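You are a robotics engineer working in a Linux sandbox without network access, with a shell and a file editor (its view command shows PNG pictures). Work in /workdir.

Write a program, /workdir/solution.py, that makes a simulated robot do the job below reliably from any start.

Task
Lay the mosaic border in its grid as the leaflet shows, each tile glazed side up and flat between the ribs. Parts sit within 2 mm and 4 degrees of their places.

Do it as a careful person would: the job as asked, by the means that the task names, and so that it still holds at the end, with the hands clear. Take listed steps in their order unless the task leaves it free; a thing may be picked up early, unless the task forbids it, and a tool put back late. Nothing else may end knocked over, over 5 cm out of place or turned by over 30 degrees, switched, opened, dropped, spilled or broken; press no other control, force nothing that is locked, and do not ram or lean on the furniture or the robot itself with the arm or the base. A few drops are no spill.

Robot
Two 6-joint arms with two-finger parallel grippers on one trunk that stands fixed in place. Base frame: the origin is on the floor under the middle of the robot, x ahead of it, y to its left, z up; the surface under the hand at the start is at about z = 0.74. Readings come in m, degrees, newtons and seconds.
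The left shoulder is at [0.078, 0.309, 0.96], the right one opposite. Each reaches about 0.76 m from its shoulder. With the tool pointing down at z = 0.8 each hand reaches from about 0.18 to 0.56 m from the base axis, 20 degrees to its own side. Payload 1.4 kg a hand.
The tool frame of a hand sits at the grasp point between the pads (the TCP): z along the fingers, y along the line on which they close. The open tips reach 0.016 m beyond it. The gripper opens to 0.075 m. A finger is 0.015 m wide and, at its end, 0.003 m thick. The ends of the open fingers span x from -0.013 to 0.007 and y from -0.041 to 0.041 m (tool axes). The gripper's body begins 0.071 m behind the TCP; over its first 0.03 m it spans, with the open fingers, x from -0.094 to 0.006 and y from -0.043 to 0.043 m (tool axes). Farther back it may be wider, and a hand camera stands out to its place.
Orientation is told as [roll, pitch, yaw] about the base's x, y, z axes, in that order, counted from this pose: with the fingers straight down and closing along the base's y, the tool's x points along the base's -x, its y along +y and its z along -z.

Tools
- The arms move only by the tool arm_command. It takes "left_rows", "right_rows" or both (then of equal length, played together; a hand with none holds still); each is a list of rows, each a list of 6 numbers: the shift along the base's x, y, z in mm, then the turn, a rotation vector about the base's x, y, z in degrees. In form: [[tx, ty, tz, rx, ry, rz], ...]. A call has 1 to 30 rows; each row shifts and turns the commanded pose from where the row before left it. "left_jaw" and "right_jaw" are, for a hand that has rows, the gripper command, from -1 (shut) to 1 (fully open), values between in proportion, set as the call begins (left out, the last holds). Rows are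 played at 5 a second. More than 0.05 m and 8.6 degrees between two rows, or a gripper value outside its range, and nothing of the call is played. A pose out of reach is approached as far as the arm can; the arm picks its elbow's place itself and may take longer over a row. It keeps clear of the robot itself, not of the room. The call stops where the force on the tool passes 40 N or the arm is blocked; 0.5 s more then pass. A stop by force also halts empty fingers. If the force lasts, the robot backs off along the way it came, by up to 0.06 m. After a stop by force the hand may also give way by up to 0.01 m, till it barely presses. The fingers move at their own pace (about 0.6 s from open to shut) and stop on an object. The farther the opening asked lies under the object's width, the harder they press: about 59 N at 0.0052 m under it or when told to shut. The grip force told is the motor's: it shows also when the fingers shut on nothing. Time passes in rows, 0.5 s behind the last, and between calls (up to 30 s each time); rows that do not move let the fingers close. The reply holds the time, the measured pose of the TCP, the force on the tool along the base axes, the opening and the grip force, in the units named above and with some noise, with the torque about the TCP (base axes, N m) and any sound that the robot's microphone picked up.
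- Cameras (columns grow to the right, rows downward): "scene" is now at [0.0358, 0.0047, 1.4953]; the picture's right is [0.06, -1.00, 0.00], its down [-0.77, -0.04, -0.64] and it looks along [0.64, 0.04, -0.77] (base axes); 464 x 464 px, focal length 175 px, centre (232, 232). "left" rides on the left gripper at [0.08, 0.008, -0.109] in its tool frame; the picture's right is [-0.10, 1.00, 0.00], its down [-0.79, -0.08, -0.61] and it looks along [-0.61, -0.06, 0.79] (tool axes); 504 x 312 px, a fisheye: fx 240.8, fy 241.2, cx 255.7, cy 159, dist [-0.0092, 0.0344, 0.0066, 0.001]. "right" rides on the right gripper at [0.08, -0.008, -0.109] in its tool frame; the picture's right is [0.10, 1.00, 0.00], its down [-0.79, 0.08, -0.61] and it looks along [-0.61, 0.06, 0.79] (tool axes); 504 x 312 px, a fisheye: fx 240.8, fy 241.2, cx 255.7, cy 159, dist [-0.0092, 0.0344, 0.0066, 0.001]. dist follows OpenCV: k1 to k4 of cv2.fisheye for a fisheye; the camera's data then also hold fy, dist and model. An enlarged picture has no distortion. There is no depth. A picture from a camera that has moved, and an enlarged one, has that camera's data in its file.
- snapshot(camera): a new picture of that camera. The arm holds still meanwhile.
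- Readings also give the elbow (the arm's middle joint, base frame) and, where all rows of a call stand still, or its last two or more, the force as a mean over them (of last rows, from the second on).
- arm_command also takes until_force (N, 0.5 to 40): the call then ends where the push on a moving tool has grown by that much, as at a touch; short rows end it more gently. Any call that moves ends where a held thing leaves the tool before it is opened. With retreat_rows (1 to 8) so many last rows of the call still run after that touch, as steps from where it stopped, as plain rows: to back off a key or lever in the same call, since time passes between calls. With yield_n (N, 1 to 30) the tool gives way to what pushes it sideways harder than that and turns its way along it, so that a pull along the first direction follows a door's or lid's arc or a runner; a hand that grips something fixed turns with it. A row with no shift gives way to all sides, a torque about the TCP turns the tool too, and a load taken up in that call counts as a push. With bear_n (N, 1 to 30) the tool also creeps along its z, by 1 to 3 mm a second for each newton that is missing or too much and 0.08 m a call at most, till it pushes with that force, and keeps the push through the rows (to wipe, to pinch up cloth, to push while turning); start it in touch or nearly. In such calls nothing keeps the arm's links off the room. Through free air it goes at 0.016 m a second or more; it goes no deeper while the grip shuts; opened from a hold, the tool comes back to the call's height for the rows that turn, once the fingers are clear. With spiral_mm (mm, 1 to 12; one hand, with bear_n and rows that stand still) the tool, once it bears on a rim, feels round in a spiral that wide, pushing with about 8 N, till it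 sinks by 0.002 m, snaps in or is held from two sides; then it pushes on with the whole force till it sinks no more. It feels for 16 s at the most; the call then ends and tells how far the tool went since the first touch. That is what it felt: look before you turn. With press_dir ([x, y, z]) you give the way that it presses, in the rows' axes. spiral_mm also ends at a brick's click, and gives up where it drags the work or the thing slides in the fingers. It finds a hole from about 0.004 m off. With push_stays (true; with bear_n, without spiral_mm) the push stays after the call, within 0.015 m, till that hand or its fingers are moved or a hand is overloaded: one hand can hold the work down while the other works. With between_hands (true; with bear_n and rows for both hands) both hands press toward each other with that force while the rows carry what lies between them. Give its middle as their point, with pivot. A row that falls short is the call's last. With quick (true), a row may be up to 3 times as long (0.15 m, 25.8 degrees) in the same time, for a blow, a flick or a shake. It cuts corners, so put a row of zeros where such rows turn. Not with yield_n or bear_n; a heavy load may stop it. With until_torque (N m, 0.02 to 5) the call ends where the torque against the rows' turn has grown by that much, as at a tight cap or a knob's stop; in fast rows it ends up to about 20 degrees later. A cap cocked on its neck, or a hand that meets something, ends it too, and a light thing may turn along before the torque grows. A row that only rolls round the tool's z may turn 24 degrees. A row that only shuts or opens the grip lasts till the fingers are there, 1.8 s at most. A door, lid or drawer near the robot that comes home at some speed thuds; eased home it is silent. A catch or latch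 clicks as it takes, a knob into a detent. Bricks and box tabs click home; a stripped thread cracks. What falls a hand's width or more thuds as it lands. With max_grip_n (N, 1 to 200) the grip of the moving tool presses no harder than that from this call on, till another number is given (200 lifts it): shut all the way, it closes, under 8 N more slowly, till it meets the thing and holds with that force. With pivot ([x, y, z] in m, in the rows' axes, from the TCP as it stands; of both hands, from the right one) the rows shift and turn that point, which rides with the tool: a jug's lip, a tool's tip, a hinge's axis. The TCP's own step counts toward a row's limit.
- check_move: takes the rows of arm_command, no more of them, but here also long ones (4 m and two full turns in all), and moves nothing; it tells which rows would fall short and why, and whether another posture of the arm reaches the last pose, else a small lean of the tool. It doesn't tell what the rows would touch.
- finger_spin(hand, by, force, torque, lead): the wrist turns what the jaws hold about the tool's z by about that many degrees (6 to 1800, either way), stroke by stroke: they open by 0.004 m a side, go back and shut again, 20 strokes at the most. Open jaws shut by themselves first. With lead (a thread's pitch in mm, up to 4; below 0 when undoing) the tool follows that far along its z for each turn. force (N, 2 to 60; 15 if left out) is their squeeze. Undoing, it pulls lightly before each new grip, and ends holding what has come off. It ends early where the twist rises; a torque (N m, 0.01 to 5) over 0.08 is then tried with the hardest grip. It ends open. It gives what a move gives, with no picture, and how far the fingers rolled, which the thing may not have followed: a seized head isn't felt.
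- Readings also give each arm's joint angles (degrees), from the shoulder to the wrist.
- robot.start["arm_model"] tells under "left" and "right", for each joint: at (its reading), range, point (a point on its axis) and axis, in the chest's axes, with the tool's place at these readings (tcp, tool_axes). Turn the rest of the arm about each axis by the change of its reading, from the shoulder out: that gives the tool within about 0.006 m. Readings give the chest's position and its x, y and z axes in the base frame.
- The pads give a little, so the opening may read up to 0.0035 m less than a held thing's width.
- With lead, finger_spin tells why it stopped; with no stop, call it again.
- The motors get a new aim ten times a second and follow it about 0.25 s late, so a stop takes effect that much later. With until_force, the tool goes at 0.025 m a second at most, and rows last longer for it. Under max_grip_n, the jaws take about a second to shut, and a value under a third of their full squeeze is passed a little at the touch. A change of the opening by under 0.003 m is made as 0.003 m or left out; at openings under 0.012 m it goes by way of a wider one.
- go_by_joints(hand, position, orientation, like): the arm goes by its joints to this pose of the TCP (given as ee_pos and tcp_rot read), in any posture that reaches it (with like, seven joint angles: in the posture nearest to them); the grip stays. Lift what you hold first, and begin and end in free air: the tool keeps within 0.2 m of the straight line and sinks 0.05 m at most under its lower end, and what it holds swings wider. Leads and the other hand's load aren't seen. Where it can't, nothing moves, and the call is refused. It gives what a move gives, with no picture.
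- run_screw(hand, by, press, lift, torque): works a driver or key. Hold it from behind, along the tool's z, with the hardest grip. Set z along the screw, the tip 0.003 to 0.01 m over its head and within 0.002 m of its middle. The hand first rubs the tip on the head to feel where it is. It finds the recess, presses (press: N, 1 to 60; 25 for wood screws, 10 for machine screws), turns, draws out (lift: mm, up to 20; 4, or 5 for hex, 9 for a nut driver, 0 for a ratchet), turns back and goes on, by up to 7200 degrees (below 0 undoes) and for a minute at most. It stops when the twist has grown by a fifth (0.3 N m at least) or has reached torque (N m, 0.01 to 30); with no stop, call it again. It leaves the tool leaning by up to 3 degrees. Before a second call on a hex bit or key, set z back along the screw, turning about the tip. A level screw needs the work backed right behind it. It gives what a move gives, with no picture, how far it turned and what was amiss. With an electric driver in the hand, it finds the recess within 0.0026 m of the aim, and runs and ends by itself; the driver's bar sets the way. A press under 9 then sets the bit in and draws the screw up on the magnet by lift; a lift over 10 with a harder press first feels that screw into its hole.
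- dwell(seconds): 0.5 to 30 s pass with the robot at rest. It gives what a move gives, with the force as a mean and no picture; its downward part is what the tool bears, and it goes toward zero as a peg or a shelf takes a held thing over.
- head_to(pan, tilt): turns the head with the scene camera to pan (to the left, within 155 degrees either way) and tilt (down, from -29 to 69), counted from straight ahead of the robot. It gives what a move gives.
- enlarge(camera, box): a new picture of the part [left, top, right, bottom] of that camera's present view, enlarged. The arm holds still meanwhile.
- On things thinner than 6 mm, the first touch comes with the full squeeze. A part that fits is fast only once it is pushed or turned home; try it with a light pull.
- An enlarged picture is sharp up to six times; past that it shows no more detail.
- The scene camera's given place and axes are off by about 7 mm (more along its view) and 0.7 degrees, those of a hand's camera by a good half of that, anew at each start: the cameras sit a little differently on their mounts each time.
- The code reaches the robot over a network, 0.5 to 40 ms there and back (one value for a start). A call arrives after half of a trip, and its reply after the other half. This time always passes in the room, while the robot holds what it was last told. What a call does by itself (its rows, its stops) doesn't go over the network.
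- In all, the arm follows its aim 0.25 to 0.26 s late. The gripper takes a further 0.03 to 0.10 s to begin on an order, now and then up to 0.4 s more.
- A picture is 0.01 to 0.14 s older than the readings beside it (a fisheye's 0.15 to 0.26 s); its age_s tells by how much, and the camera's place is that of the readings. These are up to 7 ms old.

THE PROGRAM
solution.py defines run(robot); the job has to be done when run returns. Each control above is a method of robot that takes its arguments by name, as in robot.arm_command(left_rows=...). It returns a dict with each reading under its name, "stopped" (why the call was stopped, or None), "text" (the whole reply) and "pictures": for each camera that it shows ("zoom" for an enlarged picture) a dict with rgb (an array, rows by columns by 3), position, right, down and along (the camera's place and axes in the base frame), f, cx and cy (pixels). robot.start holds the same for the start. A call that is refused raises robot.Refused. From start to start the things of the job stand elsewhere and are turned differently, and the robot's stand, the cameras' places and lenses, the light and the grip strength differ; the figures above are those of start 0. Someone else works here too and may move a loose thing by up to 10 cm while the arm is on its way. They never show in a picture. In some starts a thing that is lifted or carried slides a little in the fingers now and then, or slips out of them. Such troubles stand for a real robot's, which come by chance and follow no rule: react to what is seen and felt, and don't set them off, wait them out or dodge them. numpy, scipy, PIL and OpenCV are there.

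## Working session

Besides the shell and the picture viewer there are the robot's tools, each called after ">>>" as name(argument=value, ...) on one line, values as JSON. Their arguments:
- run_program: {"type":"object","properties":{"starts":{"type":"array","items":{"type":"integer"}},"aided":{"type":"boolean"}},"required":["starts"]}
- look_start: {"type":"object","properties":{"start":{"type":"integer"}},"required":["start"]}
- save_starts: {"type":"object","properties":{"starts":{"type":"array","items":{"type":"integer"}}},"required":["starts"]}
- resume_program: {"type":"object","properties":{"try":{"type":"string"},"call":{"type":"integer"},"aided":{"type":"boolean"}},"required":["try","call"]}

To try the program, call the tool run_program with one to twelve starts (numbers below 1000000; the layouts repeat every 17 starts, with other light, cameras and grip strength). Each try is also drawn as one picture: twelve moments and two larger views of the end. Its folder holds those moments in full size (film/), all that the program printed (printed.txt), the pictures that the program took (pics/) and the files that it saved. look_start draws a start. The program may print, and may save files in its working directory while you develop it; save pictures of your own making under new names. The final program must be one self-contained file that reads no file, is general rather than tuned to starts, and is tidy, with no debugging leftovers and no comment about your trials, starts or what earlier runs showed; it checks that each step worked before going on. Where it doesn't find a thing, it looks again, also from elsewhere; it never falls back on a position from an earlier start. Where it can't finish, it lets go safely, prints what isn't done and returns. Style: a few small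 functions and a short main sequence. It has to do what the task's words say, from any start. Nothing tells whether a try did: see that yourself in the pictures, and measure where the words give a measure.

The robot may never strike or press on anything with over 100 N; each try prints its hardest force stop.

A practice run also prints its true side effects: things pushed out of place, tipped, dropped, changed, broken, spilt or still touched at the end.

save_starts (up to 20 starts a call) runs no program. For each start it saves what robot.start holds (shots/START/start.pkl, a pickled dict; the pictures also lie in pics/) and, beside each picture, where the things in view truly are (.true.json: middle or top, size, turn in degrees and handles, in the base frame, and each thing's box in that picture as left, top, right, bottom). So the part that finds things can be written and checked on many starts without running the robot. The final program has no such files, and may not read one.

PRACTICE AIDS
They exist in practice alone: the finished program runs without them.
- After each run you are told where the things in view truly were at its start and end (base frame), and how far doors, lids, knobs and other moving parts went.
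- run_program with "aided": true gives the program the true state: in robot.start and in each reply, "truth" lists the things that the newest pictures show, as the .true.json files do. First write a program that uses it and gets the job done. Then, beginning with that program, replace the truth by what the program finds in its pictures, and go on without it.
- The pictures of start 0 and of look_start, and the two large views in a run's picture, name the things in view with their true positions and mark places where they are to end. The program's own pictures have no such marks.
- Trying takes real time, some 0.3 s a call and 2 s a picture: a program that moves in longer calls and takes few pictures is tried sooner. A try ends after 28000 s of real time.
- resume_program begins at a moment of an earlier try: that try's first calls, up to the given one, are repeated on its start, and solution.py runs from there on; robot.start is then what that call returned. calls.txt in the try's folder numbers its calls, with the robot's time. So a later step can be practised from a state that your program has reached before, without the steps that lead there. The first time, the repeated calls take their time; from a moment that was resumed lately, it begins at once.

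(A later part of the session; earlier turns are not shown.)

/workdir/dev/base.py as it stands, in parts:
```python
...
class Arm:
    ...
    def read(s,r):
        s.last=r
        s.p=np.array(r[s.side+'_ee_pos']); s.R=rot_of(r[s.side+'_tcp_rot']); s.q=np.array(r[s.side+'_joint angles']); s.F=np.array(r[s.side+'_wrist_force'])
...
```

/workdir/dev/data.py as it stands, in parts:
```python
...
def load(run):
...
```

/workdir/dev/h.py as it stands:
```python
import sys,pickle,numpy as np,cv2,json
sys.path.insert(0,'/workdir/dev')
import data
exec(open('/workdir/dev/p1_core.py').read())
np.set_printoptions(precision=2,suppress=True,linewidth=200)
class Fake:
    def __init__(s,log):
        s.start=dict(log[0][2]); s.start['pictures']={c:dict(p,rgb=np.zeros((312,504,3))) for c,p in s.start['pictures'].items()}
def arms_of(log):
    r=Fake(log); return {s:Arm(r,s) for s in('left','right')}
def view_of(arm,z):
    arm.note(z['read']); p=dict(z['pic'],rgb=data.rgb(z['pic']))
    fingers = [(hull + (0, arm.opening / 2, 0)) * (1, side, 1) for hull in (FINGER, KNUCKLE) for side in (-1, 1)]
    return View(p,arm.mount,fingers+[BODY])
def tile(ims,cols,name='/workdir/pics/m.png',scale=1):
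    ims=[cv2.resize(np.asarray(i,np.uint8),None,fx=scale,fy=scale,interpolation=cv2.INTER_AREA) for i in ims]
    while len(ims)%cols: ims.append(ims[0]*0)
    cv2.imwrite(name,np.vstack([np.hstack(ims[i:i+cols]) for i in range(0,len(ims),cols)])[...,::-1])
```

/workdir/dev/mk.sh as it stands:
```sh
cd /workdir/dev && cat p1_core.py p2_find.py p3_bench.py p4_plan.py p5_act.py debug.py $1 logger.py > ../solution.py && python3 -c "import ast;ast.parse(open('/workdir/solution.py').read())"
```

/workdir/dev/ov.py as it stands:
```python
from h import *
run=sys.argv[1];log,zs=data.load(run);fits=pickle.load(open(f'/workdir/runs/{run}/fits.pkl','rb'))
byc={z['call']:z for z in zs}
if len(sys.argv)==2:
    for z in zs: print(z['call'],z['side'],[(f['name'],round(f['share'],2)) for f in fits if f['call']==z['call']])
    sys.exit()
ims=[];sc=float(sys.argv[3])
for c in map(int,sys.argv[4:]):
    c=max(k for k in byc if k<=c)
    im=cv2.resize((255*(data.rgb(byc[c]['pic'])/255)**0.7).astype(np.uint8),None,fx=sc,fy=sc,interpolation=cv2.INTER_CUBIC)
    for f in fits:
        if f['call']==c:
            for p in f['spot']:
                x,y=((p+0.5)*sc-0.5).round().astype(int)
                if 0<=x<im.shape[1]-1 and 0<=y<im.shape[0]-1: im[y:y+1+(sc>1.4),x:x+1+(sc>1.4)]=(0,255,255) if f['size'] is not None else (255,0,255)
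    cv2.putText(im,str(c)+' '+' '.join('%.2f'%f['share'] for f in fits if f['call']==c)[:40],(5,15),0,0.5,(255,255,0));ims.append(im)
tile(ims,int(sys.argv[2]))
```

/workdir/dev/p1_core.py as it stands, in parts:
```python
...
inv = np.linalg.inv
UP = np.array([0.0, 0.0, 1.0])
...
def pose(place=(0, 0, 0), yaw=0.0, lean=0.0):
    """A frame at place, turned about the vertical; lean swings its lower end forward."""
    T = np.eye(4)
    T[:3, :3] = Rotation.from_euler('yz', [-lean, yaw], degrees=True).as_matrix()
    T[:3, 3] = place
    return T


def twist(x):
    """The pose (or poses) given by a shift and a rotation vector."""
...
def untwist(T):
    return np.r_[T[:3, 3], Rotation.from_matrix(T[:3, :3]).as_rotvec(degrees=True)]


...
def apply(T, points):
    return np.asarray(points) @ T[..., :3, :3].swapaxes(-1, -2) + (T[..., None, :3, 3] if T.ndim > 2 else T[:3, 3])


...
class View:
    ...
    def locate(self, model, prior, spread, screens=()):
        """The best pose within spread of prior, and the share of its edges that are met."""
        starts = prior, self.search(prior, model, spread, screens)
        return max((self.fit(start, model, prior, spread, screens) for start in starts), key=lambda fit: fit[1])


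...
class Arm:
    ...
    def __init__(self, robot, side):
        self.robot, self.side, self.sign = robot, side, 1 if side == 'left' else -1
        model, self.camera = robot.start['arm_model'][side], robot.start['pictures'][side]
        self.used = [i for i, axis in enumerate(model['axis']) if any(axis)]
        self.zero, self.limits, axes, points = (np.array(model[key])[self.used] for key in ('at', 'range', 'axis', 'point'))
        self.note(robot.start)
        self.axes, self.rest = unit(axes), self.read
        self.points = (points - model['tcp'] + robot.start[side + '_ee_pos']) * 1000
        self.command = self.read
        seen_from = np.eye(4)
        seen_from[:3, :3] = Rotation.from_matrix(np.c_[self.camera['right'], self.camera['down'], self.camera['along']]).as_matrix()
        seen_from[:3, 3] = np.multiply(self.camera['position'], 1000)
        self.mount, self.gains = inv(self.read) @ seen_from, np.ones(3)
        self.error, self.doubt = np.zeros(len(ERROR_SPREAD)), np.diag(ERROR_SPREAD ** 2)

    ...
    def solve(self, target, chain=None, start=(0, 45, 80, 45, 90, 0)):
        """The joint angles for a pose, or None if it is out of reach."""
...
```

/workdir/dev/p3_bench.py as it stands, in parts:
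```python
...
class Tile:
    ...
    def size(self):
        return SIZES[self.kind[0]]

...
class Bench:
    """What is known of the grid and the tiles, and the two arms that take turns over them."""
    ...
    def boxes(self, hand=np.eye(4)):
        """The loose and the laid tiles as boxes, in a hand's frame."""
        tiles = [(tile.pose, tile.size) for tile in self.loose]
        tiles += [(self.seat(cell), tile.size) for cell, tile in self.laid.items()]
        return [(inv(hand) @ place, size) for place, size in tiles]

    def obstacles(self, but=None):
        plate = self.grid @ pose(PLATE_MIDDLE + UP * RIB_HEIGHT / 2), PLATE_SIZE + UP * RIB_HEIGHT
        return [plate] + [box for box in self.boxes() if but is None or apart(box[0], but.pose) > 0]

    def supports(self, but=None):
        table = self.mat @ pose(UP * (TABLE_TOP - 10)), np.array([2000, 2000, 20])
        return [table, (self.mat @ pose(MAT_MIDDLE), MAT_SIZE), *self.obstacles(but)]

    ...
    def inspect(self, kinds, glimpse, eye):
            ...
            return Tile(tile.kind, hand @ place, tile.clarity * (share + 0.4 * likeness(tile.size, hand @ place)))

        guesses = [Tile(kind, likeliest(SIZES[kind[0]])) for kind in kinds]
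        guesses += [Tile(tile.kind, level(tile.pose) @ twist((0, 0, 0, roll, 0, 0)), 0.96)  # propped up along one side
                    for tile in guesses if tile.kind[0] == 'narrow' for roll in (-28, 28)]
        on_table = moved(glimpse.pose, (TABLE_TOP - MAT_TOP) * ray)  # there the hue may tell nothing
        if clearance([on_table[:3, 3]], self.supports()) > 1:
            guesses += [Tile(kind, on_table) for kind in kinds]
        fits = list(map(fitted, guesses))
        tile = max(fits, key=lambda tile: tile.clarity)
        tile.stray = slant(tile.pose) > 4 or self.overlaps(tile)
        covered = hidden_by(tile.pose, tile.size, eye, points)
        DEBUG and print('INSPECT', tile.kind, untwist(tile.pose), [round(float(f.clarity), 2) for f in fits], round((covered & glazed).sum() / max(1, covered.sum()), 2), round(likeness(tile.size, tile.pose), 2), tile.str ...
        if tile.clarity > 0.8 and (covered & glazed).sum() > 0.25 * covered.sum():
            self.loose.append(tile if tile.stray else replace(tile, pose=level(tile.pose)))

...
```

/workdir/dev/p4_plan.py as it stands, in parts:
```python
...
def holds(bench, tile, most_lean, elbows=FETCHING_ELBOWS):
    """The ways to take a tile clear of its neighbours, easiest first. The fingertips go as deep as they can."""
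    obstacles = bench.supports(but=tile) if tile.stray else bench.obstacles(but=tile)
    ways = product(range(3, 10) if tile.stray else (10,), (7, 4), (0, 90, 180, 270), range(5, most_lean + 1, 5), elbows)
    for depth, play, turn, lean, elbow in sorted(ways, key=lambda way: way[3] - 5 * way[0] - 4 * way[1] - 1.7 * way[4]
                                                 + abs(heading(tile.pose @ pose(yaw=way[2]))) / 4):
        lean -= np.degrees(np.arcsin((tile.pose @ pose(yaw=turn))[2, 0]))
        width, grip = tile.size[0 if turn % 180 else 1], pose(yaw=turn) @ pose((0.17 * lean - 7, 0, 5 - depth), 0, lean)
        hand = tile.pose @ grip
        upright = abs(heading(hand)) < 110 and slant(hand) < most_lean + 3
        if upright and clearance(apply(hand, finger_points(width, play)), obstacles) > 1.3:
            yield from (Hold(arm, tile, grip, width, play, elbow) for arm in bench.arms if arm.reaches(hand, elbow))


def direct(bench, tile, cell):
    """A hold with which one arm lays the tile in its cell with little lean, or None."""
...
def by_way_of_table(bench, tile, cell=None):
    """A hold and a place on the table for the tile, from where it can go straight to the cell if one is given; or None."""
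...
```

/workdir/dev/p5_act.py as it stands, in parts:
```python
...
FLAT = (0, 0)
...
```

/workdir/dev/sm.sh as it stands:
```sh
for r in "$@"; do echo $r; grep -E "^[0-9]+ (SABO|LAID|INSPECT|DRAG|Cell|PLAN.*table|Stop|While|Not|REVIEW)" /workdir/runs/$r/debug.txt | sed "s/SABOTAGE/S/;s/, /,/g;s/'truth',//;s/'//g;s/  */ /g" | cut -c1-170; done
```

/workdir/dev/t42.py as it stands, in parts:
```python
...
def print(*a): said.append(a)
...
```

```bash
cd /workdir/dev; bash sm.sh 033_start322 | head -24; bash sm.sh 033_start323 | head -30; grep -B8 -i "force" /workdir/runs/033_start315/debug.txt | grep -v glimpse | cut -c1-170 | head -80
```

```text
033_start322
78 LAID 0 (0,0) 0.95 0.74 ([0.487,0.153,0.764],-88.0,0)
83 Cell 2: a tile is not where it was
91 INSPECT (narrow,red) [433.55 242.92 753.15 0.62 0.18 27.16] [1.25,1.06,0.94] 0.89 0.78 False ([0.438,0.232,0.754],-62.0,0)
105 S drop 1 0.31 ([0.444,0.22,0.754],69.0,180)
105 Cell 2: dropped
296 PLAN 1 (narrow,red) table right [ 430.86 -185.38 748.93 1.34 -4.88 30.66] -5.0
344 LAID 1 (0,0) 0.94 0.81 ([0.487,0.114,0.764],92.0,0)
361 S drop 2 0.66 ([0.5,0.164,0.774],-88.0,0)
361 Cell 3: dropped
369 INSPECT (square,green) [494.64 173.69 774.88 -0.64 0.79 -88.51] [1.13] 0.89 0.85 True ([0.5,0.164,0.774],-88.0,0)
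569 PLAN 2 (square,green) table left [489.43 173.57 770.97 0.24 -10. 1.47] -4.0
624 LAID 2 (0,0) 0.95 0.56 ([0.489,0.076,0.764],-88.0,0)
639 S drop 3 0.2 ([0.499,0.211,0.76],35.0,13)
639 Cell 4: dropped
647 INSPECT (narrow,brown) [494.81 219.8 758.68 -10.33 -7.51 -54.85] [1.17,0.9,0.84] 0.86 0.76 True ([0.499,0.211,0.76],35.0,13)
840 PLAN 3 (narrow,brown) table left [490.34 225.58 754.22 -7.44 -2.01 -55.28] -3.0
890 Cell 4: the tile slid in the fingers
1140 LAID 3 (0,0) 0.97 0.71 ([0.49,0.038,0.764],92.0,0)
1159 S drop 4 0.54 ([0.534,-0.033,0.762],-87.0,22)
1159 Cell 5: dropped
1167 INSPECT (square,red) [528.48 -24.83 762.98 0.07 22.38 1.4 ] [1.01,1.26,0.85,0.96] 0.98 0.91 True ([0.534,-0.033,0.762],-87.0,22)
1366 PLAN 4 (square,red) table right [527.15 -24.84 759.2 0.57 -19.99 1.28] -4.0
1411 LAID 4 (0,0) 0.97 0.59 ([0.492,0.0,0.764],-178.0,0)
033_start323
70 LAID 0 (0,0) 0.94 0.62 ([0.488,0.108,0.764],-90.0,0)
85 S drop 1 0.79 ([0.474,0.118,0.774],-92.0,0)
85 Cell 2: dropped
93 INSPECT (narrow,red) [475.66 114.06 776.14 -0.11 2.56 -2.66] [1.26,1.01,1.05] 0.89 0.81 True ([0.474,0.118,0.774],-92.0,0)
93 PLAN 1 (narrow,red) table left [469.77 114.33 772.4 -0.29 -5. -2.65] -4.0
128 LAID 1 (0,0) 0.98 0.62 ([0.489,0.069,0.764],-90.0,0)
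143 S drop 2 0.9 ([0.489,0.038,0.769],-90.0,14)
143 Cell 3: dropped
151 INSPECT (square,green) [488.95 31.34 771.24 12.95 0.58 -0.55] [1.16] 0.89 0.85 True ([0.489,0.038,0.769],-90.0,14)
154 LAID 2 (0,0) 0.14 0.25 ([0.489,0.038,0.769],-90.0,14)
154 PLAN 2 (square,green) table left [488.93 33.6 767.65 -16.26 -15.15 -89.37] -4.0
191 LAID 2 (0,0) 0.94 0.54 ([0.489,0.031,0.764],0.0,0)
207 S drop 3 0.3 ([0.489,0.108,0.764],-90.0,0)
207 Cell 4: dropped
302 INSPECT (narrow,brown) [ 642.58 -263.66 743.57 -28.14 -16.4 83.87] [0.22,0.5,0.36] 0.62 0.28 True ([0.589,-0.242,0.754],-89.0,0)
440 LAID 4 (0,0) 0.98 0.52 ([0.489,-0.045,0.764],-90.0,0)
450 S off 5 [2.41 0. ]
462 LAID 5 (1,0) 0.47 0.95 ([0.491,-0.084,0.766],-90.0,6)
476 DRAG [-4. 0.02 -0. ] [-2.74 1.63 -0.18] [-1.74 0.65 -8.22]
481 LAID 5 (0,0) 0.92 0.57 ([0.488,-0.083,0.764],-90.0,0)
496 S drop 6 0.71 ([0.495,-0.193,0.762],-90.0,20)
496 Cell 7: dropped
504 INSPECT (square,black) [ 495.99 -198.31 761.8 21.07 0.6 -0.16] [1.18] 0.88 0.79 True ([0.495,-0.193,0.762],-90.0,20)
538 INSPECT (narrow,brown) [ 638.15 -247.35 750.17 2.78 18.12 76.31] [0.61,0.35,0.55] 0.91 0.55 True ([0.589,-0.242,0.754],-89.0,0)
691 PLAN 6 (square,black) table right [ 495.96 -194.47 758.99 -4.41 -3.44 -89.96] -4.0
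728 LAID 6 (0,0) 0.99 0.57 ([0.488,-0.122,0.764],0.0,0)
728 PLAN 7 (narrow,green) table left [585.25 198.6 747.9 -0.06 -20. -0.32] -5.0
773 LAID 7 (0,0) 0.93 0.58 ([0.488,-0.16,0.764],-90.0,0)
773 PLAN 8 (square,green) table right [ 594.56 -324.84 749.42 8.76 -23.96 39.53] -5.0
609    tile [-0.61 -0.31 -3.63  0.    0.16 -0.13] 0.9 tips 8.0 red
609    steer 0 [-2.32  0.91 -5.   -0.12  0.24 -0.12]
611    tile [-2.6  -1.26 -4.35 -0.   -0.    0.57] 0.86 tips 6.6 red
611    steer 0 [-2.27  1.49 -3.56 -0.48  0.3   0.65]
613    tile [-1.69 -0.61 -5.94  0.02 -0.05 -0.02] 0.81 tips 6.3 red
613    steer 0 [-2.38  2.04 -3.26 -0.5  -0.02  0.16]
615    tile [-0.7  -0.23 -6.35  0.03 -0.02  0.05] 0.88 tips 5.4 red
615    steer 0 [-2.39  2.24 -2.4   0.12  0.13 -0.  ]
616 Cell 11: stopped in row 5 (left hand): the force on the tool passed its limit at 41 N (the readings are from after the stop); the commanded pose is now the measured o
--
634    tile [ 0.2  -0.35 -3.14 -0.    0.14 -0.22] 0.91 tips 8.0 red
634    steer 0 [-2.59 -0.25 -5.   -0.37  0.62 -0.19]
636    tile [-1.56 -0.55 -3.46 -0.02  0.16  0.34] 0.9 tips 7.3 red
636    steer 0 [-2.57  0.13 -4.27 -0.86  0.69  0.04]
638    tile [-1.64 -0.52 -4.76  0.    0.14  0.07] 0.86 tips 7.0 red
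638    steer 0 [-2.64  0.76 -3.97 -0.72  0.08  0.07]
640    tile [-2.01 -1.18 -5.99  0.03 -0.1   0.19] 0.86 tips 5.3 red
640    steer 0 [-2.57  1.19 -2.35 -0.37  0.18  0.25]
641 Cell 11: stopped in row 5 (left hand): the force on the tool passed its limit at 40 N (the readings are from after the stop); the commanded pose is now the measured o
--
661    tile [-0.25 -0.17 -2.89 -0.01  0.18 -0.18] 0.84 tips 7.7 red
661    steer 0 [-2.62 -0.73 -4.69 -0.45  0.83  0.16]
663    tile [-0.61 -0.58 -3.99  0.    0.17 -0.09] 0.93 tips 7.8 red
663    steer 0 [-3.24  0.98 -4.8  -0.55  0.71 -0.22]
665    tile [-2.05 -0.98 -5.09 -0.01  0.12  0.29] 0.96 tips 7.2 red
665    steer 0 [-3.21  1.3  -4.19 -0.38  0.53  0.29]
667    tile [-2.2  -0.97 -5.98  0.03 -0.09  0.39] 0.84 tips 5.5 red
667    steer 0 [-3.17  2.06 -2.49 -0.47  0.27  0.59]
668 Cell 11: stopped in row 6 (left hand): the force on the tool passed its limit at 40 N (the readings are from after the stop); the commanded pose is now the measured o
--
688    steer 0 [-3.37  0.11 -5.03 -0.25  0.67 -0.29]
690    tile [-1.66 -0.55 -2.92 -0.02  0.12  0.46] 0.91 tips 7.2 red
690    steer 0 [-3.33  0.6  -4.17 -0.61  0.81  0.36]
692    tile [-1.97 -1.16 -4.55  0.    0.14 -0.07] 0.85 tips 7.0 red
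692    steer 0 [-3.4   0.86 -4.01 -0.67  0.59  0.21]
694    tile [-1.09 -0.51 -5.02  0.02 -0.09  0.38] 0.78 tips 5.4 red
694    steer 0 [-3.34  1.46 -2.36 -0.59  0.56  0.59]
695    touch 9.179146343905632 39.2
696 Cell 11: stopped in row 1 (left hand): the force on the tool passed its limit at 40 N (the readings are from after the stop); the commanded pose is now the measured o
--
718    tile [ 0.53  0.3  -3.71 -0.   -0.14 -0.01] 0.94 tips 7.9 red
718    steer 0 [-2.17  0.47 -4.93 -0.5   0.9   0.01]
720    tile [ 1.36  0.99 -4.97  0.01 -0.16  0.3 ] 0.87 tips 7.9 red
720    steer 0 [-2.18  0.67 -4.87 -0.21  0.04  0.19]
722    tile [ 2.38  1.1  -6.79 -0.01 -0.08  0.08] 0.78 tips 6.9 red
722    steer 0 [-2.24  1.44 -3.91 -0.39  0.09  0.16]
724    tile [ 1.56  0.63 -6.48 -0.02  0.04  0.37] 0.84 tips 5.1 red
724    steer 0 [-2.17  2.09 -2.08 -0.23  0.4   0.3 ]
725 Cell 11: stopped in row 5 (left hand): the force on the tool passed its limit at 43 N (the readings are from after the stop); the commanded pose is now the measured o
```

```bash
cd /workdir/dev; awk '$1>590 && $1<780' /workdir/runs/033_start315/debug.txt | grep -v "glimpse\|  tile\|steer" | cut -c1-200; python3 ov.py 033_start315 3 1.0 602 605 609 615 ; cp /workdir/pics/m.png /workdir/pics/m320.png;  python3 ov.py 033_start323 3 1.0 207 213 215; python3 - <<'E'
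import pickle,glob
for f in sorted(glob.glob('/workdir/runs/0[123]*/log.pkl')):
    log=pickle.load(open(f,'rb'))
    for i,(n,k,r) in enumerate(log):
        if r.get('stopped') and 'left the tool' in r['stopped']:
            rows=k.get('left_rows') or k.get('right_rows');side='left' if k.get('left_rows') else 'right'
            tr=next((l[2]['truth'] for l in log[i:] if l[0]=='enlarge' and l[2].get('truth')),[])
            print(f.split('/')[-2],i,r['stopped'][:30],len(rows),r[side+'_ee_pos'],[(q['name'][:6],q['centre'],q['tilt']) for q in tr if q.get('tilt')and 'tile' in q['name']])
E
```

```text
597 INSPECT ('narrow', 'red') [359.51  51.58 745.5    2.1   -2.38 -81.34] [1.31, 1.08, 1.09, 1.31] 0.88 0.77 False ('truth', [0.364, 0.05, 0.745], -168.0, 0)
597 PLAN 10 ('narrow', 'red') direct left [358.58  57.66 740.5   -3.55  -4.13 -81.29]
616 Cell 11: stopped in row 5 (left hand): the force on the tool passed its limit at 41 N (the readings are from after the stop); the commanded pose is now the measured one
624 INSPECT ('narrow', 'red') [358.81  50.82 745.43   0.15  -0.26 -81.7 ] [1.29, 1.09, 0.85, 1.29] 0.85 0.75 False ('truth', [0.364, 0.05, 0.745], -168.0, 0)
624 PLAN 10 ('narrow', 'red') direct left [357.92  56.9  740.43  -3.56  -4.12 -81.65]
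641 Cell 11: stopped in row 5 (left hand): the force on the tool passed its limit at 40 N (the readings are from after the stop); the commanded pose is now the measured one
649 INSPECT ('narrow', 'red') [358.71  50.86 745.49   0.29   0.13 -81.47] [1.28, 1.1, 0.83, 1.28] 0.85 0.75 False ('truth', [0.364, 0.05, 0.745], -168.0, 0)
649 PLAN 10 ('narrow', 'red') direct left [357.8   56.94 740.49  -3.55  -4.13 -81.42]
668 Cell 11: stopped in row 6 (left hand): the force on the tool passed its limit at 40 N (the readings are from after the stop); the commanded pose is now the measured one
676 INSPECT ('narrow', 'red') [359.49  51.99 744.97   1.2   -1.73 -81.61] [1.28, 0.96, 1.04, 1.28] 0.86 0.75 False ('truth', [0.364, 0.05, 0.745], -168.0, 0)
676 PLAN 10 ('narrow', 'red') direct left [358.59  58.08 739.97  -3.56  -4.12 -81.56]
695    touch 9.179146343905632 39.2
696 Cell 11: stopped in row 1 (left hand): the force on the tool passed its limit at 40 N (the readings are from after the stop); the commanded pose is now the measured one
704 INSPECT ('narrow', 'red') [363.17  55.99 745.89   0.38  -0.84  98.97] [1.28, 1.08, 1.15, 1.28] 0.86 0.75 False ('truth', [0.368, 0.054, 0.745], -168.0, 0)
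704 PLAN 10 ('narrow', 'red') direct left [362.21  62.07 740.89  -3.54  -4.14 -80.98]
725 Cell 11: stopped in row 5 (left hand): the force on the tool passed its limit at 43 N (the readings are from after the stop); the commanded pose is now the measured one
733 INSPECT ('narrow', 'red') [362.66  55.16 745.83   0.55   0.09 -81.51] [1.26, 1.04, 1.2, 1.26] 0.84 0.74 False ('truth', [0.368, 0.054, 0.745], -168.0, 0)
733 PLAN 10 ('narrow', 'red') direct left [361.75  61.25 740.83  -3.56  -4.13 -81.46]
752    touch 7.819907785556779 37.3
753    width 22.6 height -20.3
754 Cell 11: a tile is not where it was
758    touch 8.421588291686838 19.9
758    table -14.5
759 PLAN 10 ('narrow', 'red') direct left [325.61  61.29 740.    -0.02  -5.    -0.43]
769    touch 5.259942533782668 7.6
770    width 21.6 height -20.1
775    held [ 0.22  0.34 -0.    0.    0.   -0.11] 0.86 0.37
775    grid [ 0.01  0.09  0.84  0.11 -0.05  0.11] 0.99
777    held [ 0.25  0.42 -0.    0.    0.   -0.07] 0.75 0.46
777    grid [-0.05  0.37  0.9   0.05  0.02  0.17] 0.93
779    held [ 0.27  0.45 -0.    0.    0.   -0.04] 0.75 0.49
779    grid [ 0.04  0.28  1.    0.04 -0.01  0.18] 0.93
012_start6 206 stopped in row 3 (right hand): 3 [0.5049, -0.1872, 0.8066] []
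017_start16 103 stopped in row 7 (left hand):  13 [0.4905, 0.2153, 0.8136] []
018_start16 62 stopped in row 5 (left hand):  5 [0.4159, 0.2452, 0.797] []
018_start16 642 stopped in row 5 (right hand): 5 [0.6076, -0.1877, 0.8071] []
023_start4 526 stopped in row 6 (left hand):  7 [0.3424, -0.0647, 0.8006] []
023_start4 988 stopped in row 6 (left hand):  6 [0.3421, -0.0628, 0.8065] []
025_start205 60 stopped in row 6 (left hand):  6 [0.4337, 0.188, 0.8064] []
026_start206 163 stopped in row 7 (right hand): 7 [0.4825, -0.0418, 0.8078] [('square', [0.485, -0.046, 0.766], 6)]
027_start207 325 stopped in row 6 (right hand): 6 [0.5864, -0.2225, 0.8166] []
027_start207 507 stopped in row 6 (right hand): 6 [0.501, -0.1368, 0.8163] []
029_start307 296 stopped in row 7 (right hand): 8 [0.4901, -0.1181, 0.8129] [('square', [0.452, -0.113, 0.771], 8)]
029_start309 108 stopped in row 7 (left hand):  10 [0.4944, 0.1858, 0.808] [('square', [0.497, 0.245, 0.766], 33)]
029_start309 190 stopped in row 6 (left hand):  6 [0.5883, 0.3819, 0.8005] []
030_start312 764 stopped in row 6 (left hand):  6 [0.5878, 0.3323, 0.8124] []
030_start314 857 stopped in row 6 (right hand): 6 [0.3317, 0.0266, 0.8068] []
031_start317 1032 stopped in row 6 (left hand):  6 [0.5772, 0.0409, 0.8161] [('narrow', [0.371, 0.069, 0.751], 90)]
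031_start317 1274 stopped in row 8 (left hand):  13 [0.3728, 0.0667, 0.8128] [('narrow', [0.371, 0.069, 0.751], 90)]
031_start319 651 stopped in row 6 (left hand):  6 [0.44, 0.0985, 0.8125] []
031_start319 978 stopped in row 5 (right hand): 6 [0.5157, -0.1375, 0.8238] [('square', [0.515, -0.14, 0.764], 28)]
033_start322 1950 stopped in row 5 (right hand): 16 [0.5105, -0.1996, 0.8285] [('narrow', [0.445, 0.22, 0.754], 180), ('square', [0.552, -0.234, 0.76], 15)]
```

View /workdir/pics/m320.png

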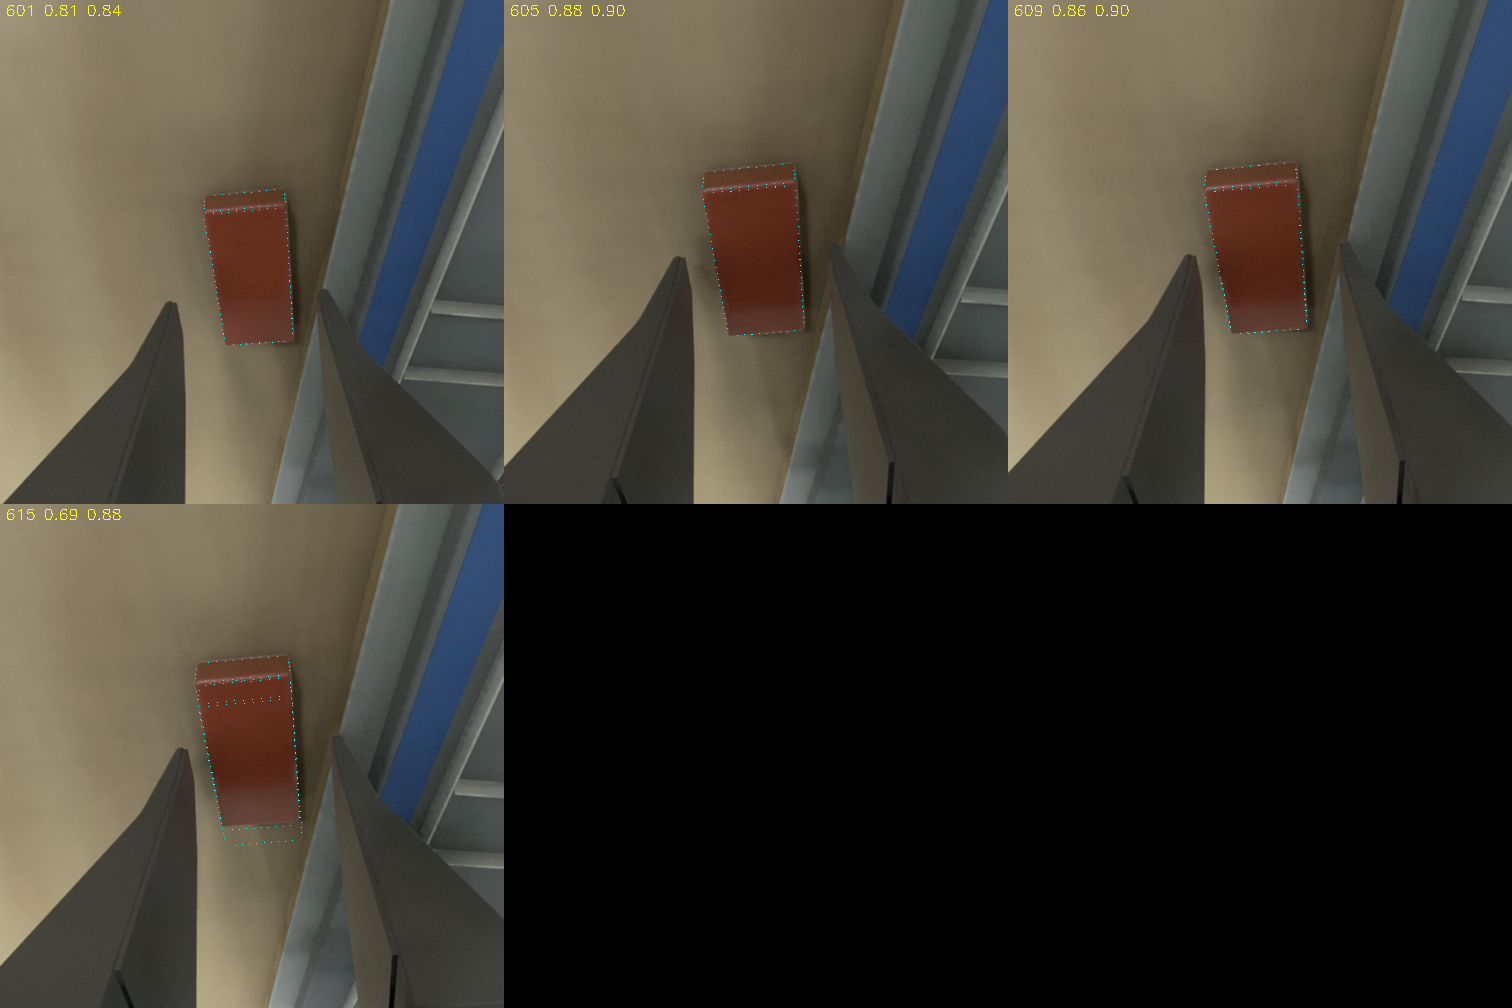

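View /workdir/pics/m.png

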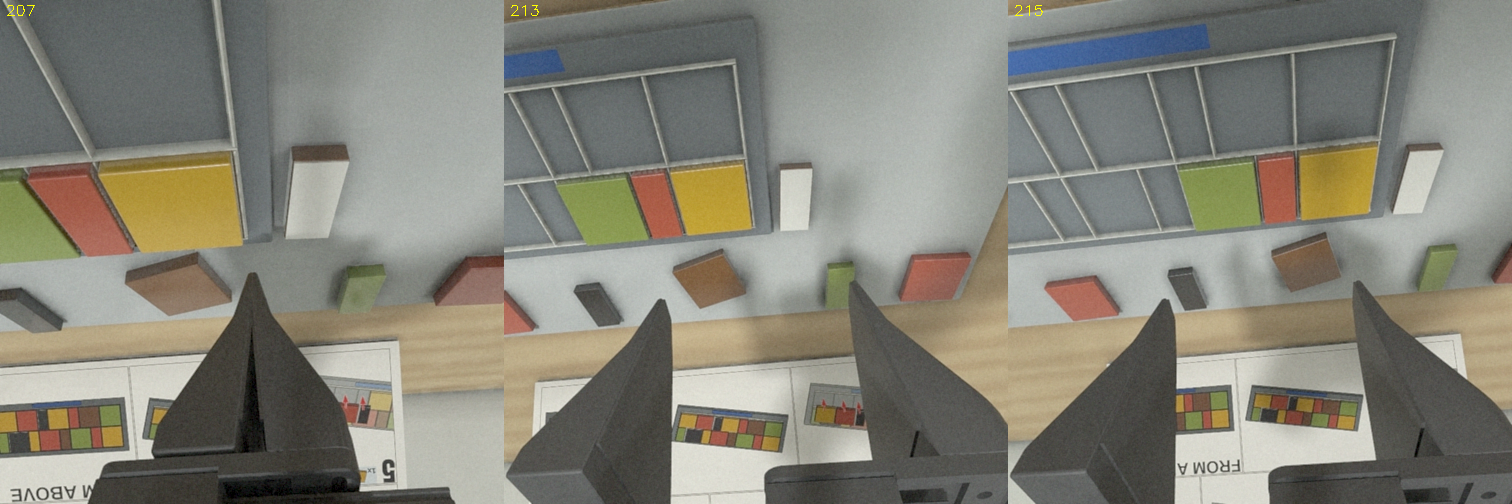

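```bash
cd /workdir/dev; mkdir -p old/v27; cp p?_*.py old/v27/; python3 - <<'E'
s=open('p4_plan.py').read()
a="    obstacles = bench.supports(but=tile) if tile.stray else bench.obstacles(but=tile)\n"
b="    obstacles = [(box, size) for box, size in bench.supports(but=tile) if tile.stray or box[2, 3] + size[2] / 2 > tile.pose[2, 3]]\n"
assert a in s
open('p4_plan.py','w').write(s.replace(a,b))
E
python3 - <<'E'
# heights noted for loose tiles in the survey, relative to the cell floor (mat top is -10)
import re,glob,numpy as np
z=[float(m[1])-759 for f in glob.glob('/workdir/runs/0[23][0-9]*/debug.txt') if f.split('/')[-2]>'027' for m in re.finditer(r"scan \(.*?\) \[\s*\S+\s+\S+\s+(\S+)\s+\S+\s*\] \S+ (0\.7[6-9]|0\.[89]\d*|1\.0)$",open(f).read(),re.M)]
print(len(z),np.percentile(z,[0,0.5,5,50,95,100]))
r=[(float(m[1])-759,m[2]) for f in glob.glob('/workdir/runs/0[23][0-9]*/debug.txt') if f.split('/')[-2]>'027' for m in re.finditer(r"INSPECT \(.*?\) \[\s*\S+\s+\S+\s+(\S+)[^\]]*\] \[(?:0\.[89]|1\.)[^\]]*\] \S+ \S+ False \('truth', \[\S+ \S+ (0\.7[45]\d)\]",open(f).read())]
for t in('0.745','0.754'): print(t,np.percentile([a for a,b in r if b==t],[0,5,50,95,100]))
E
```

```text
671 [-7.94   -7.8055 -6.86   -5.47   -4.385  -1.92  ]
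0.745 [-14.22   -14.1345 -13.335  -12.418  -12.13  ]
0.754 [-6.97   -6.9605 -5.34   -4.6055 -4.52  ]
```

```bash
cd /workdir/dev; python3 - <<'E'
s=open('p3_bench.py').read()
a='''        fits = list(map(fitted, guesses))
        tile = max(fits, key=lambda tile: tile.clarity)
'''
assert a in s
s=s.replace(a,"        tile = max(map(fitted, guesses), key=lambda tile: tile.clarity)\n").replace("[round(float(f.clarity), 2) for f in fits]","[round(float(tile.clarity), 2)]")
open('p3_bench.py','w').write(s)
E
cat > mkfinal.sh <<'E'
cd /workdir/dev && cat p1_core.py p2_find.py p3_bench.py p4_plan.py p5_act.py | grep -v "DEBUG and" > ../solution.py && python3 -c "import ast;ast.parse(open('/workdir/solution.py').read())"
E
bash mkfinal.sh; cd ..; wc solution.py; grep -n -i "debug\|truth\|open(\|pickle\|trial\|start 0\|earlier" solution.py; python3 -m pyflakes solution.py 2>&1 | head; awk 'length>130' solution.py | cut -c1-170; python3 - <<'E'
import ast,re,collections
src=open('/workdir/solution.py').read();t=ast.parse(src)
words=collections.Counter(re.findall(r'\w+',src))
for n in ast.walk(t):
    if isinstance(n,(ast.FunctionDef,ast.ClassDef)) and words[n.name]<2: print('unused def',n.name)
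    if isinstance(n,ast.Name) and isinstance(n.ctx,ast.Store) and words[n.id]<2: print('unused',n.id)
    if isinstance(n,ast.FunctionDef):
        st={x.id for x in ast.walk(n) if isinstance(x,ast.Name) and isinstance(x.ctx,ast.Store)}|{a.arg for a in n.args.args}
        ld={x.id for x in ast.walk(n) if isinstance(x,ast.Name) and isinstance(x.ctx,ast.Load)}
        if st-ld-{'_'}: print(n.name,st-ld)
        if n.end_lineno-n.lineno>24: print('long',n.name,n.end_lineno-n.lineno)
E
```

```text
 1172  7613 58632 solution.py
python3.13: No module named pyflakes
        seen_from[:3, :3] = Rotation.from_matrix(np.c_[self.camera['right'], self.camera['down'], self.camera['along']]).as_matrix()
long tile_guesses 26
long pick 31
long inspect 35
```

```bash
cd /workdir; awk 'length>122 {print FILENAME": "FNR": "length": "$0}' solution.py
```

```text
solution.py: 99: 123:     return min(np.linalg.norm(np.maximum(abs(apply(inv(box), points)) - size / 2, 0), axis=1).min() for box, size in boxes)
solution.py: 336: 123:                 T = T @ twist(-np.linalg.solve(information, slope @ (weight * miss) + stiffness @ untwist(inv(prior) @ T)))
solution.py: 370: 124:         self.zero, self.limits, axes, points = (np.array(model[key])[self.used] for key in ('at', 'range', 'axis', 'point'))
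solution.py: 376: 132:         seen_from[:3, :3] = Rotation.from_matrix(np.c_[self.camera['right'], self.camera['down'], self.camera['along']]).as_matrix()
solution.py: 420: 125:         """Whether the pose is reached with the elbow still bent this far, all joints off their stops and the trunk clear."""
solution.py: 528: 130:         middle = self.camera['f'] * np.arctan2(off_axis, z) * np.array([x, y]) / off_axis + (self.camera['cx'], self.camera['cy'])
solution.py: 719: 127:         ways = [(5 * rank + yaw / 2 + 12 * (arm not in self.out), arm, pose(spot, -arm.sign * yaw, lean) @ pose(UP * distance))
solution.py: 737: 128:         grid, share = view.locate(grid_edges, inv(hand) @ self.grid, (4, 4, 4, 0.8, 0.8, 0.8), self.boxes(hand) + list(screens))
solution.py: 810: 126:         """Which of the points neither a finger nor a known tile of this colour hides, and which of those show that colour."""
solution.py: 900: 130:     obstacles = [(box, size) for box, size in bench.supports(but=tile) if tile.stray or box[2, 3] + size[2] / 2 > tile.pose[2, 3]]
solution.py: 933: 123:     """A hold and a place on the table for the tile, from where it can go straight to the cell if one is given; or None."""
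solution.py: 1047: 128:     """The side of its cell on whose rib a tile rests, as x and y: FLAT if it lies between the ribs, None if it is not there."""
```

```bash
cd /workdir/dev; python3 - <<'E'
def sub(f,*pairs):
    s=open(f).read()
    for a,b in pairs:
        assert s.count(a)==1,(f,a);s=s.replace(a,b)
    open(f,'w').write(s)
sub('p1_core.py',
("    return min(np.linalg.norm(np.maximum(abs(apply(inv(box), points)) - size / 2, 0), axis=1).min() for box, size in boxes)\n",
 "    beyond = [np.maximum(abs(apply(inv(box), points)) - size / 2, 0) for box, size in boxes]\n    return np.linalg.norm(beyond, axis=2).min()\n"),
("                T = T @ twist(-np.linalg.solve(information, slope @ (weight * miss) + stiffness @ untwist(inv(prior) @ T)))\n",
 "                pull = slope @ (weight * miss) + stiffness @ untwist(inv(prior) @ T)\n                T = T @ twist(-np.linalg.solve(information, pull))\n"),
("        self.zero, self.limits, axes, points = (np.array(model[key])[self.used] for key in ('at', 'range', 'axis', 'point'))\n",
 "        self.zero, self.limits, axes, points = (np.array(model[key])[self.used]\n                                                for key in ('at', 'range', 'axis', 'point'))\n"),
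("""        seen_from = np.eye(4)
        seen_from[:3, :3] = Rotation.from_matrix(np.c_[self.camera['right'], self.camera['down'], self.camera['along']]).as_matrix()
        seen_from[:3, 3] = np.multiply(self.camera['position'], 1000)
""","""        seen_from = pose(np.multiply(self.camera['position'], 1000))
        ways = np.transpose([self.camera[way] for way in ('right', 'down', 'along')])
        seen_from[:3, :3] = Rotation.from_matrix(ways).as_matrix()
"""),
("Whether the pose is reached with the elbow still bent this far, all joints off their stops and the trunk clear.","Whether the pose is reached with the elbow bent this far, the joints off their stops and the trunk clear."),
("        middle = self.camera['f'] * np.arctan2(off_axis, z) * np.array([x, y]) / off_axis + (self.camera['cx'], self.camera['cy'])\n",
 "        middle = self.camera['f'] * np.arctan2(off_axis, z) * np.array([x, y]) / off_axis\n        middle += self.camera['cx'], self.camera['cy']\n"))
sub('p3_bench.py',
("        ways = [(5 * rank + yaw / 2 + 12 * (arm not in self.out), arm, pose(spot, -arm.sign * yaw, lean) @ pose(UP * distance))\n",
 "        back = pose(UP * distance)\n        ways = [(5 * rank + yaw / 2 + 12 * (arm not in self.out), arm, pose(spot, -arm.sign * yaw, lean) @ back)\n"),
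("        grid, share = view.locate(grid_edges, inv(hand) @ self.grid, (4, 4, 4, 0.8, 0.8, 0.8), self.boxes(hand) + list(screens))\n",
 "        screens = [*self.boxes(hand), *screens]\n        grid, share = view.locate(grid_edges, inv(hand) @ self.grid, (4, 4, 4, 0.8, 0.8, 0.8), screens)\n"),
("Which of the points neither a finger nor a known tile of this colour hides, and which of those show that colour.","Which points neither a finger nor a known tile of this colour hides, and which of those show that colour."))
sub('p4_plan.py',
("    obstacles = [(box, size) for box, size in bench.supports(but=tile) if tile.stray or box[2, 3] + size[2] / 2 > tile.pose[2, 3]]\n",
 "    obstacles = [(box, size) for box, size in bench.supports(but=tile)\n                 if tile.stray or box[2, 3] + size[2] / 2 > tile.pose[2, 3]]\n"),
("A hold and a place on the table for the tile, from where it can go straight to the cell if one is given; or None.","A hold and a place on the table from where the tile can go straight to the cell, if one is given; or None."))
sub('p5_act.py',
("The side of its cell on whose rib a tile rests, as x and y: FLAT if it lies between the ribs, None if it is not there.","The side (x, y) of its cell on whose rib a tile rests: FLAT if it lies between the ribs, None if it is gone."))
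E
bash mkfinal.sh; python3 - <<'E'
# plan check: the tile beside the mat's edge must now be taken clear of the mat
from recs import *
import pickle
log,_=data.load('033_start315');A=arms_of(log)
b=Bench.__new__(Bench);b.arms=list(A.values());b.grid=b.mat=pose((461.4,76.4,759),-3);b.laid={};b.held=None
t=Tile(('narrow','red'),pose((359.5,51.6,745.5),-81.3));b.loose=[t]
h=direct(b,t,10);print('direct',h and (h.arm.side,h.play,untwist(t.pose@h.grip)))
p=by_way_of_table(b,t,10);print('table',p and (p[0].arm.side,p[0].width,p[0].play,untwist(t.pose@p[0].grip),untwist(p[1])))
for x in(365,370,373):
    t=Tile(('narrow','red'),pose((x,51.6,745.5),-93));b.loose=[t];p=by_way_of_table(b,t,10);print(x,p and (p[0].width,p[0].play,untwist(t.pose@p[0].grip)))
    t=Tile(('square','red'),pose((x-13,51.6,745.5),-93));b.loose=[t];p=direct(b,t,13);print(x,p and (p.width,p.play,untwist(t.pose@p.grip)))
E
```

```text
direct ('left', 4, array([358.57,  57.68, 740.5 ,  -3.55,  -4.13, -81.24]))
table ('left', np.float64(48.0), 7, array([353.42,  50.67, 740.5 ,   0.38,  -4.99,   8.69]), array([337.57, -25.  , 745.  ,   0.  ,   0.  , -90.  ]))
365 (np.float64(48.0), 7, array([358.86,  51.92, 740.5 ,  -0.13,  -5.  ,  -3.  ]))
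365 (np.int64(48), 7, array([346.71,  51.88, 740.5 ,  -0.26, -10.  ,  -2.99]))
370 (np.float64(48.0), 7, array([363.86,  51.92, 740.5 ,  -0.13,  -5.  ,  -3.  ]))
370 (np.int64(48), 7, array([351.71,  51.88, 740.5 ,  -0.26, -10.  ,  -2.99]))
373 (np.float64(48.0), 7, array([367.71,  51.88, 740.5 ,  -0.26, -10.  ,  -2.99]))
373 (np.int64(48), 7, array([354.71,  51.88, 740.5 ,  -0.26, -10.  ,  -2.99]))
```

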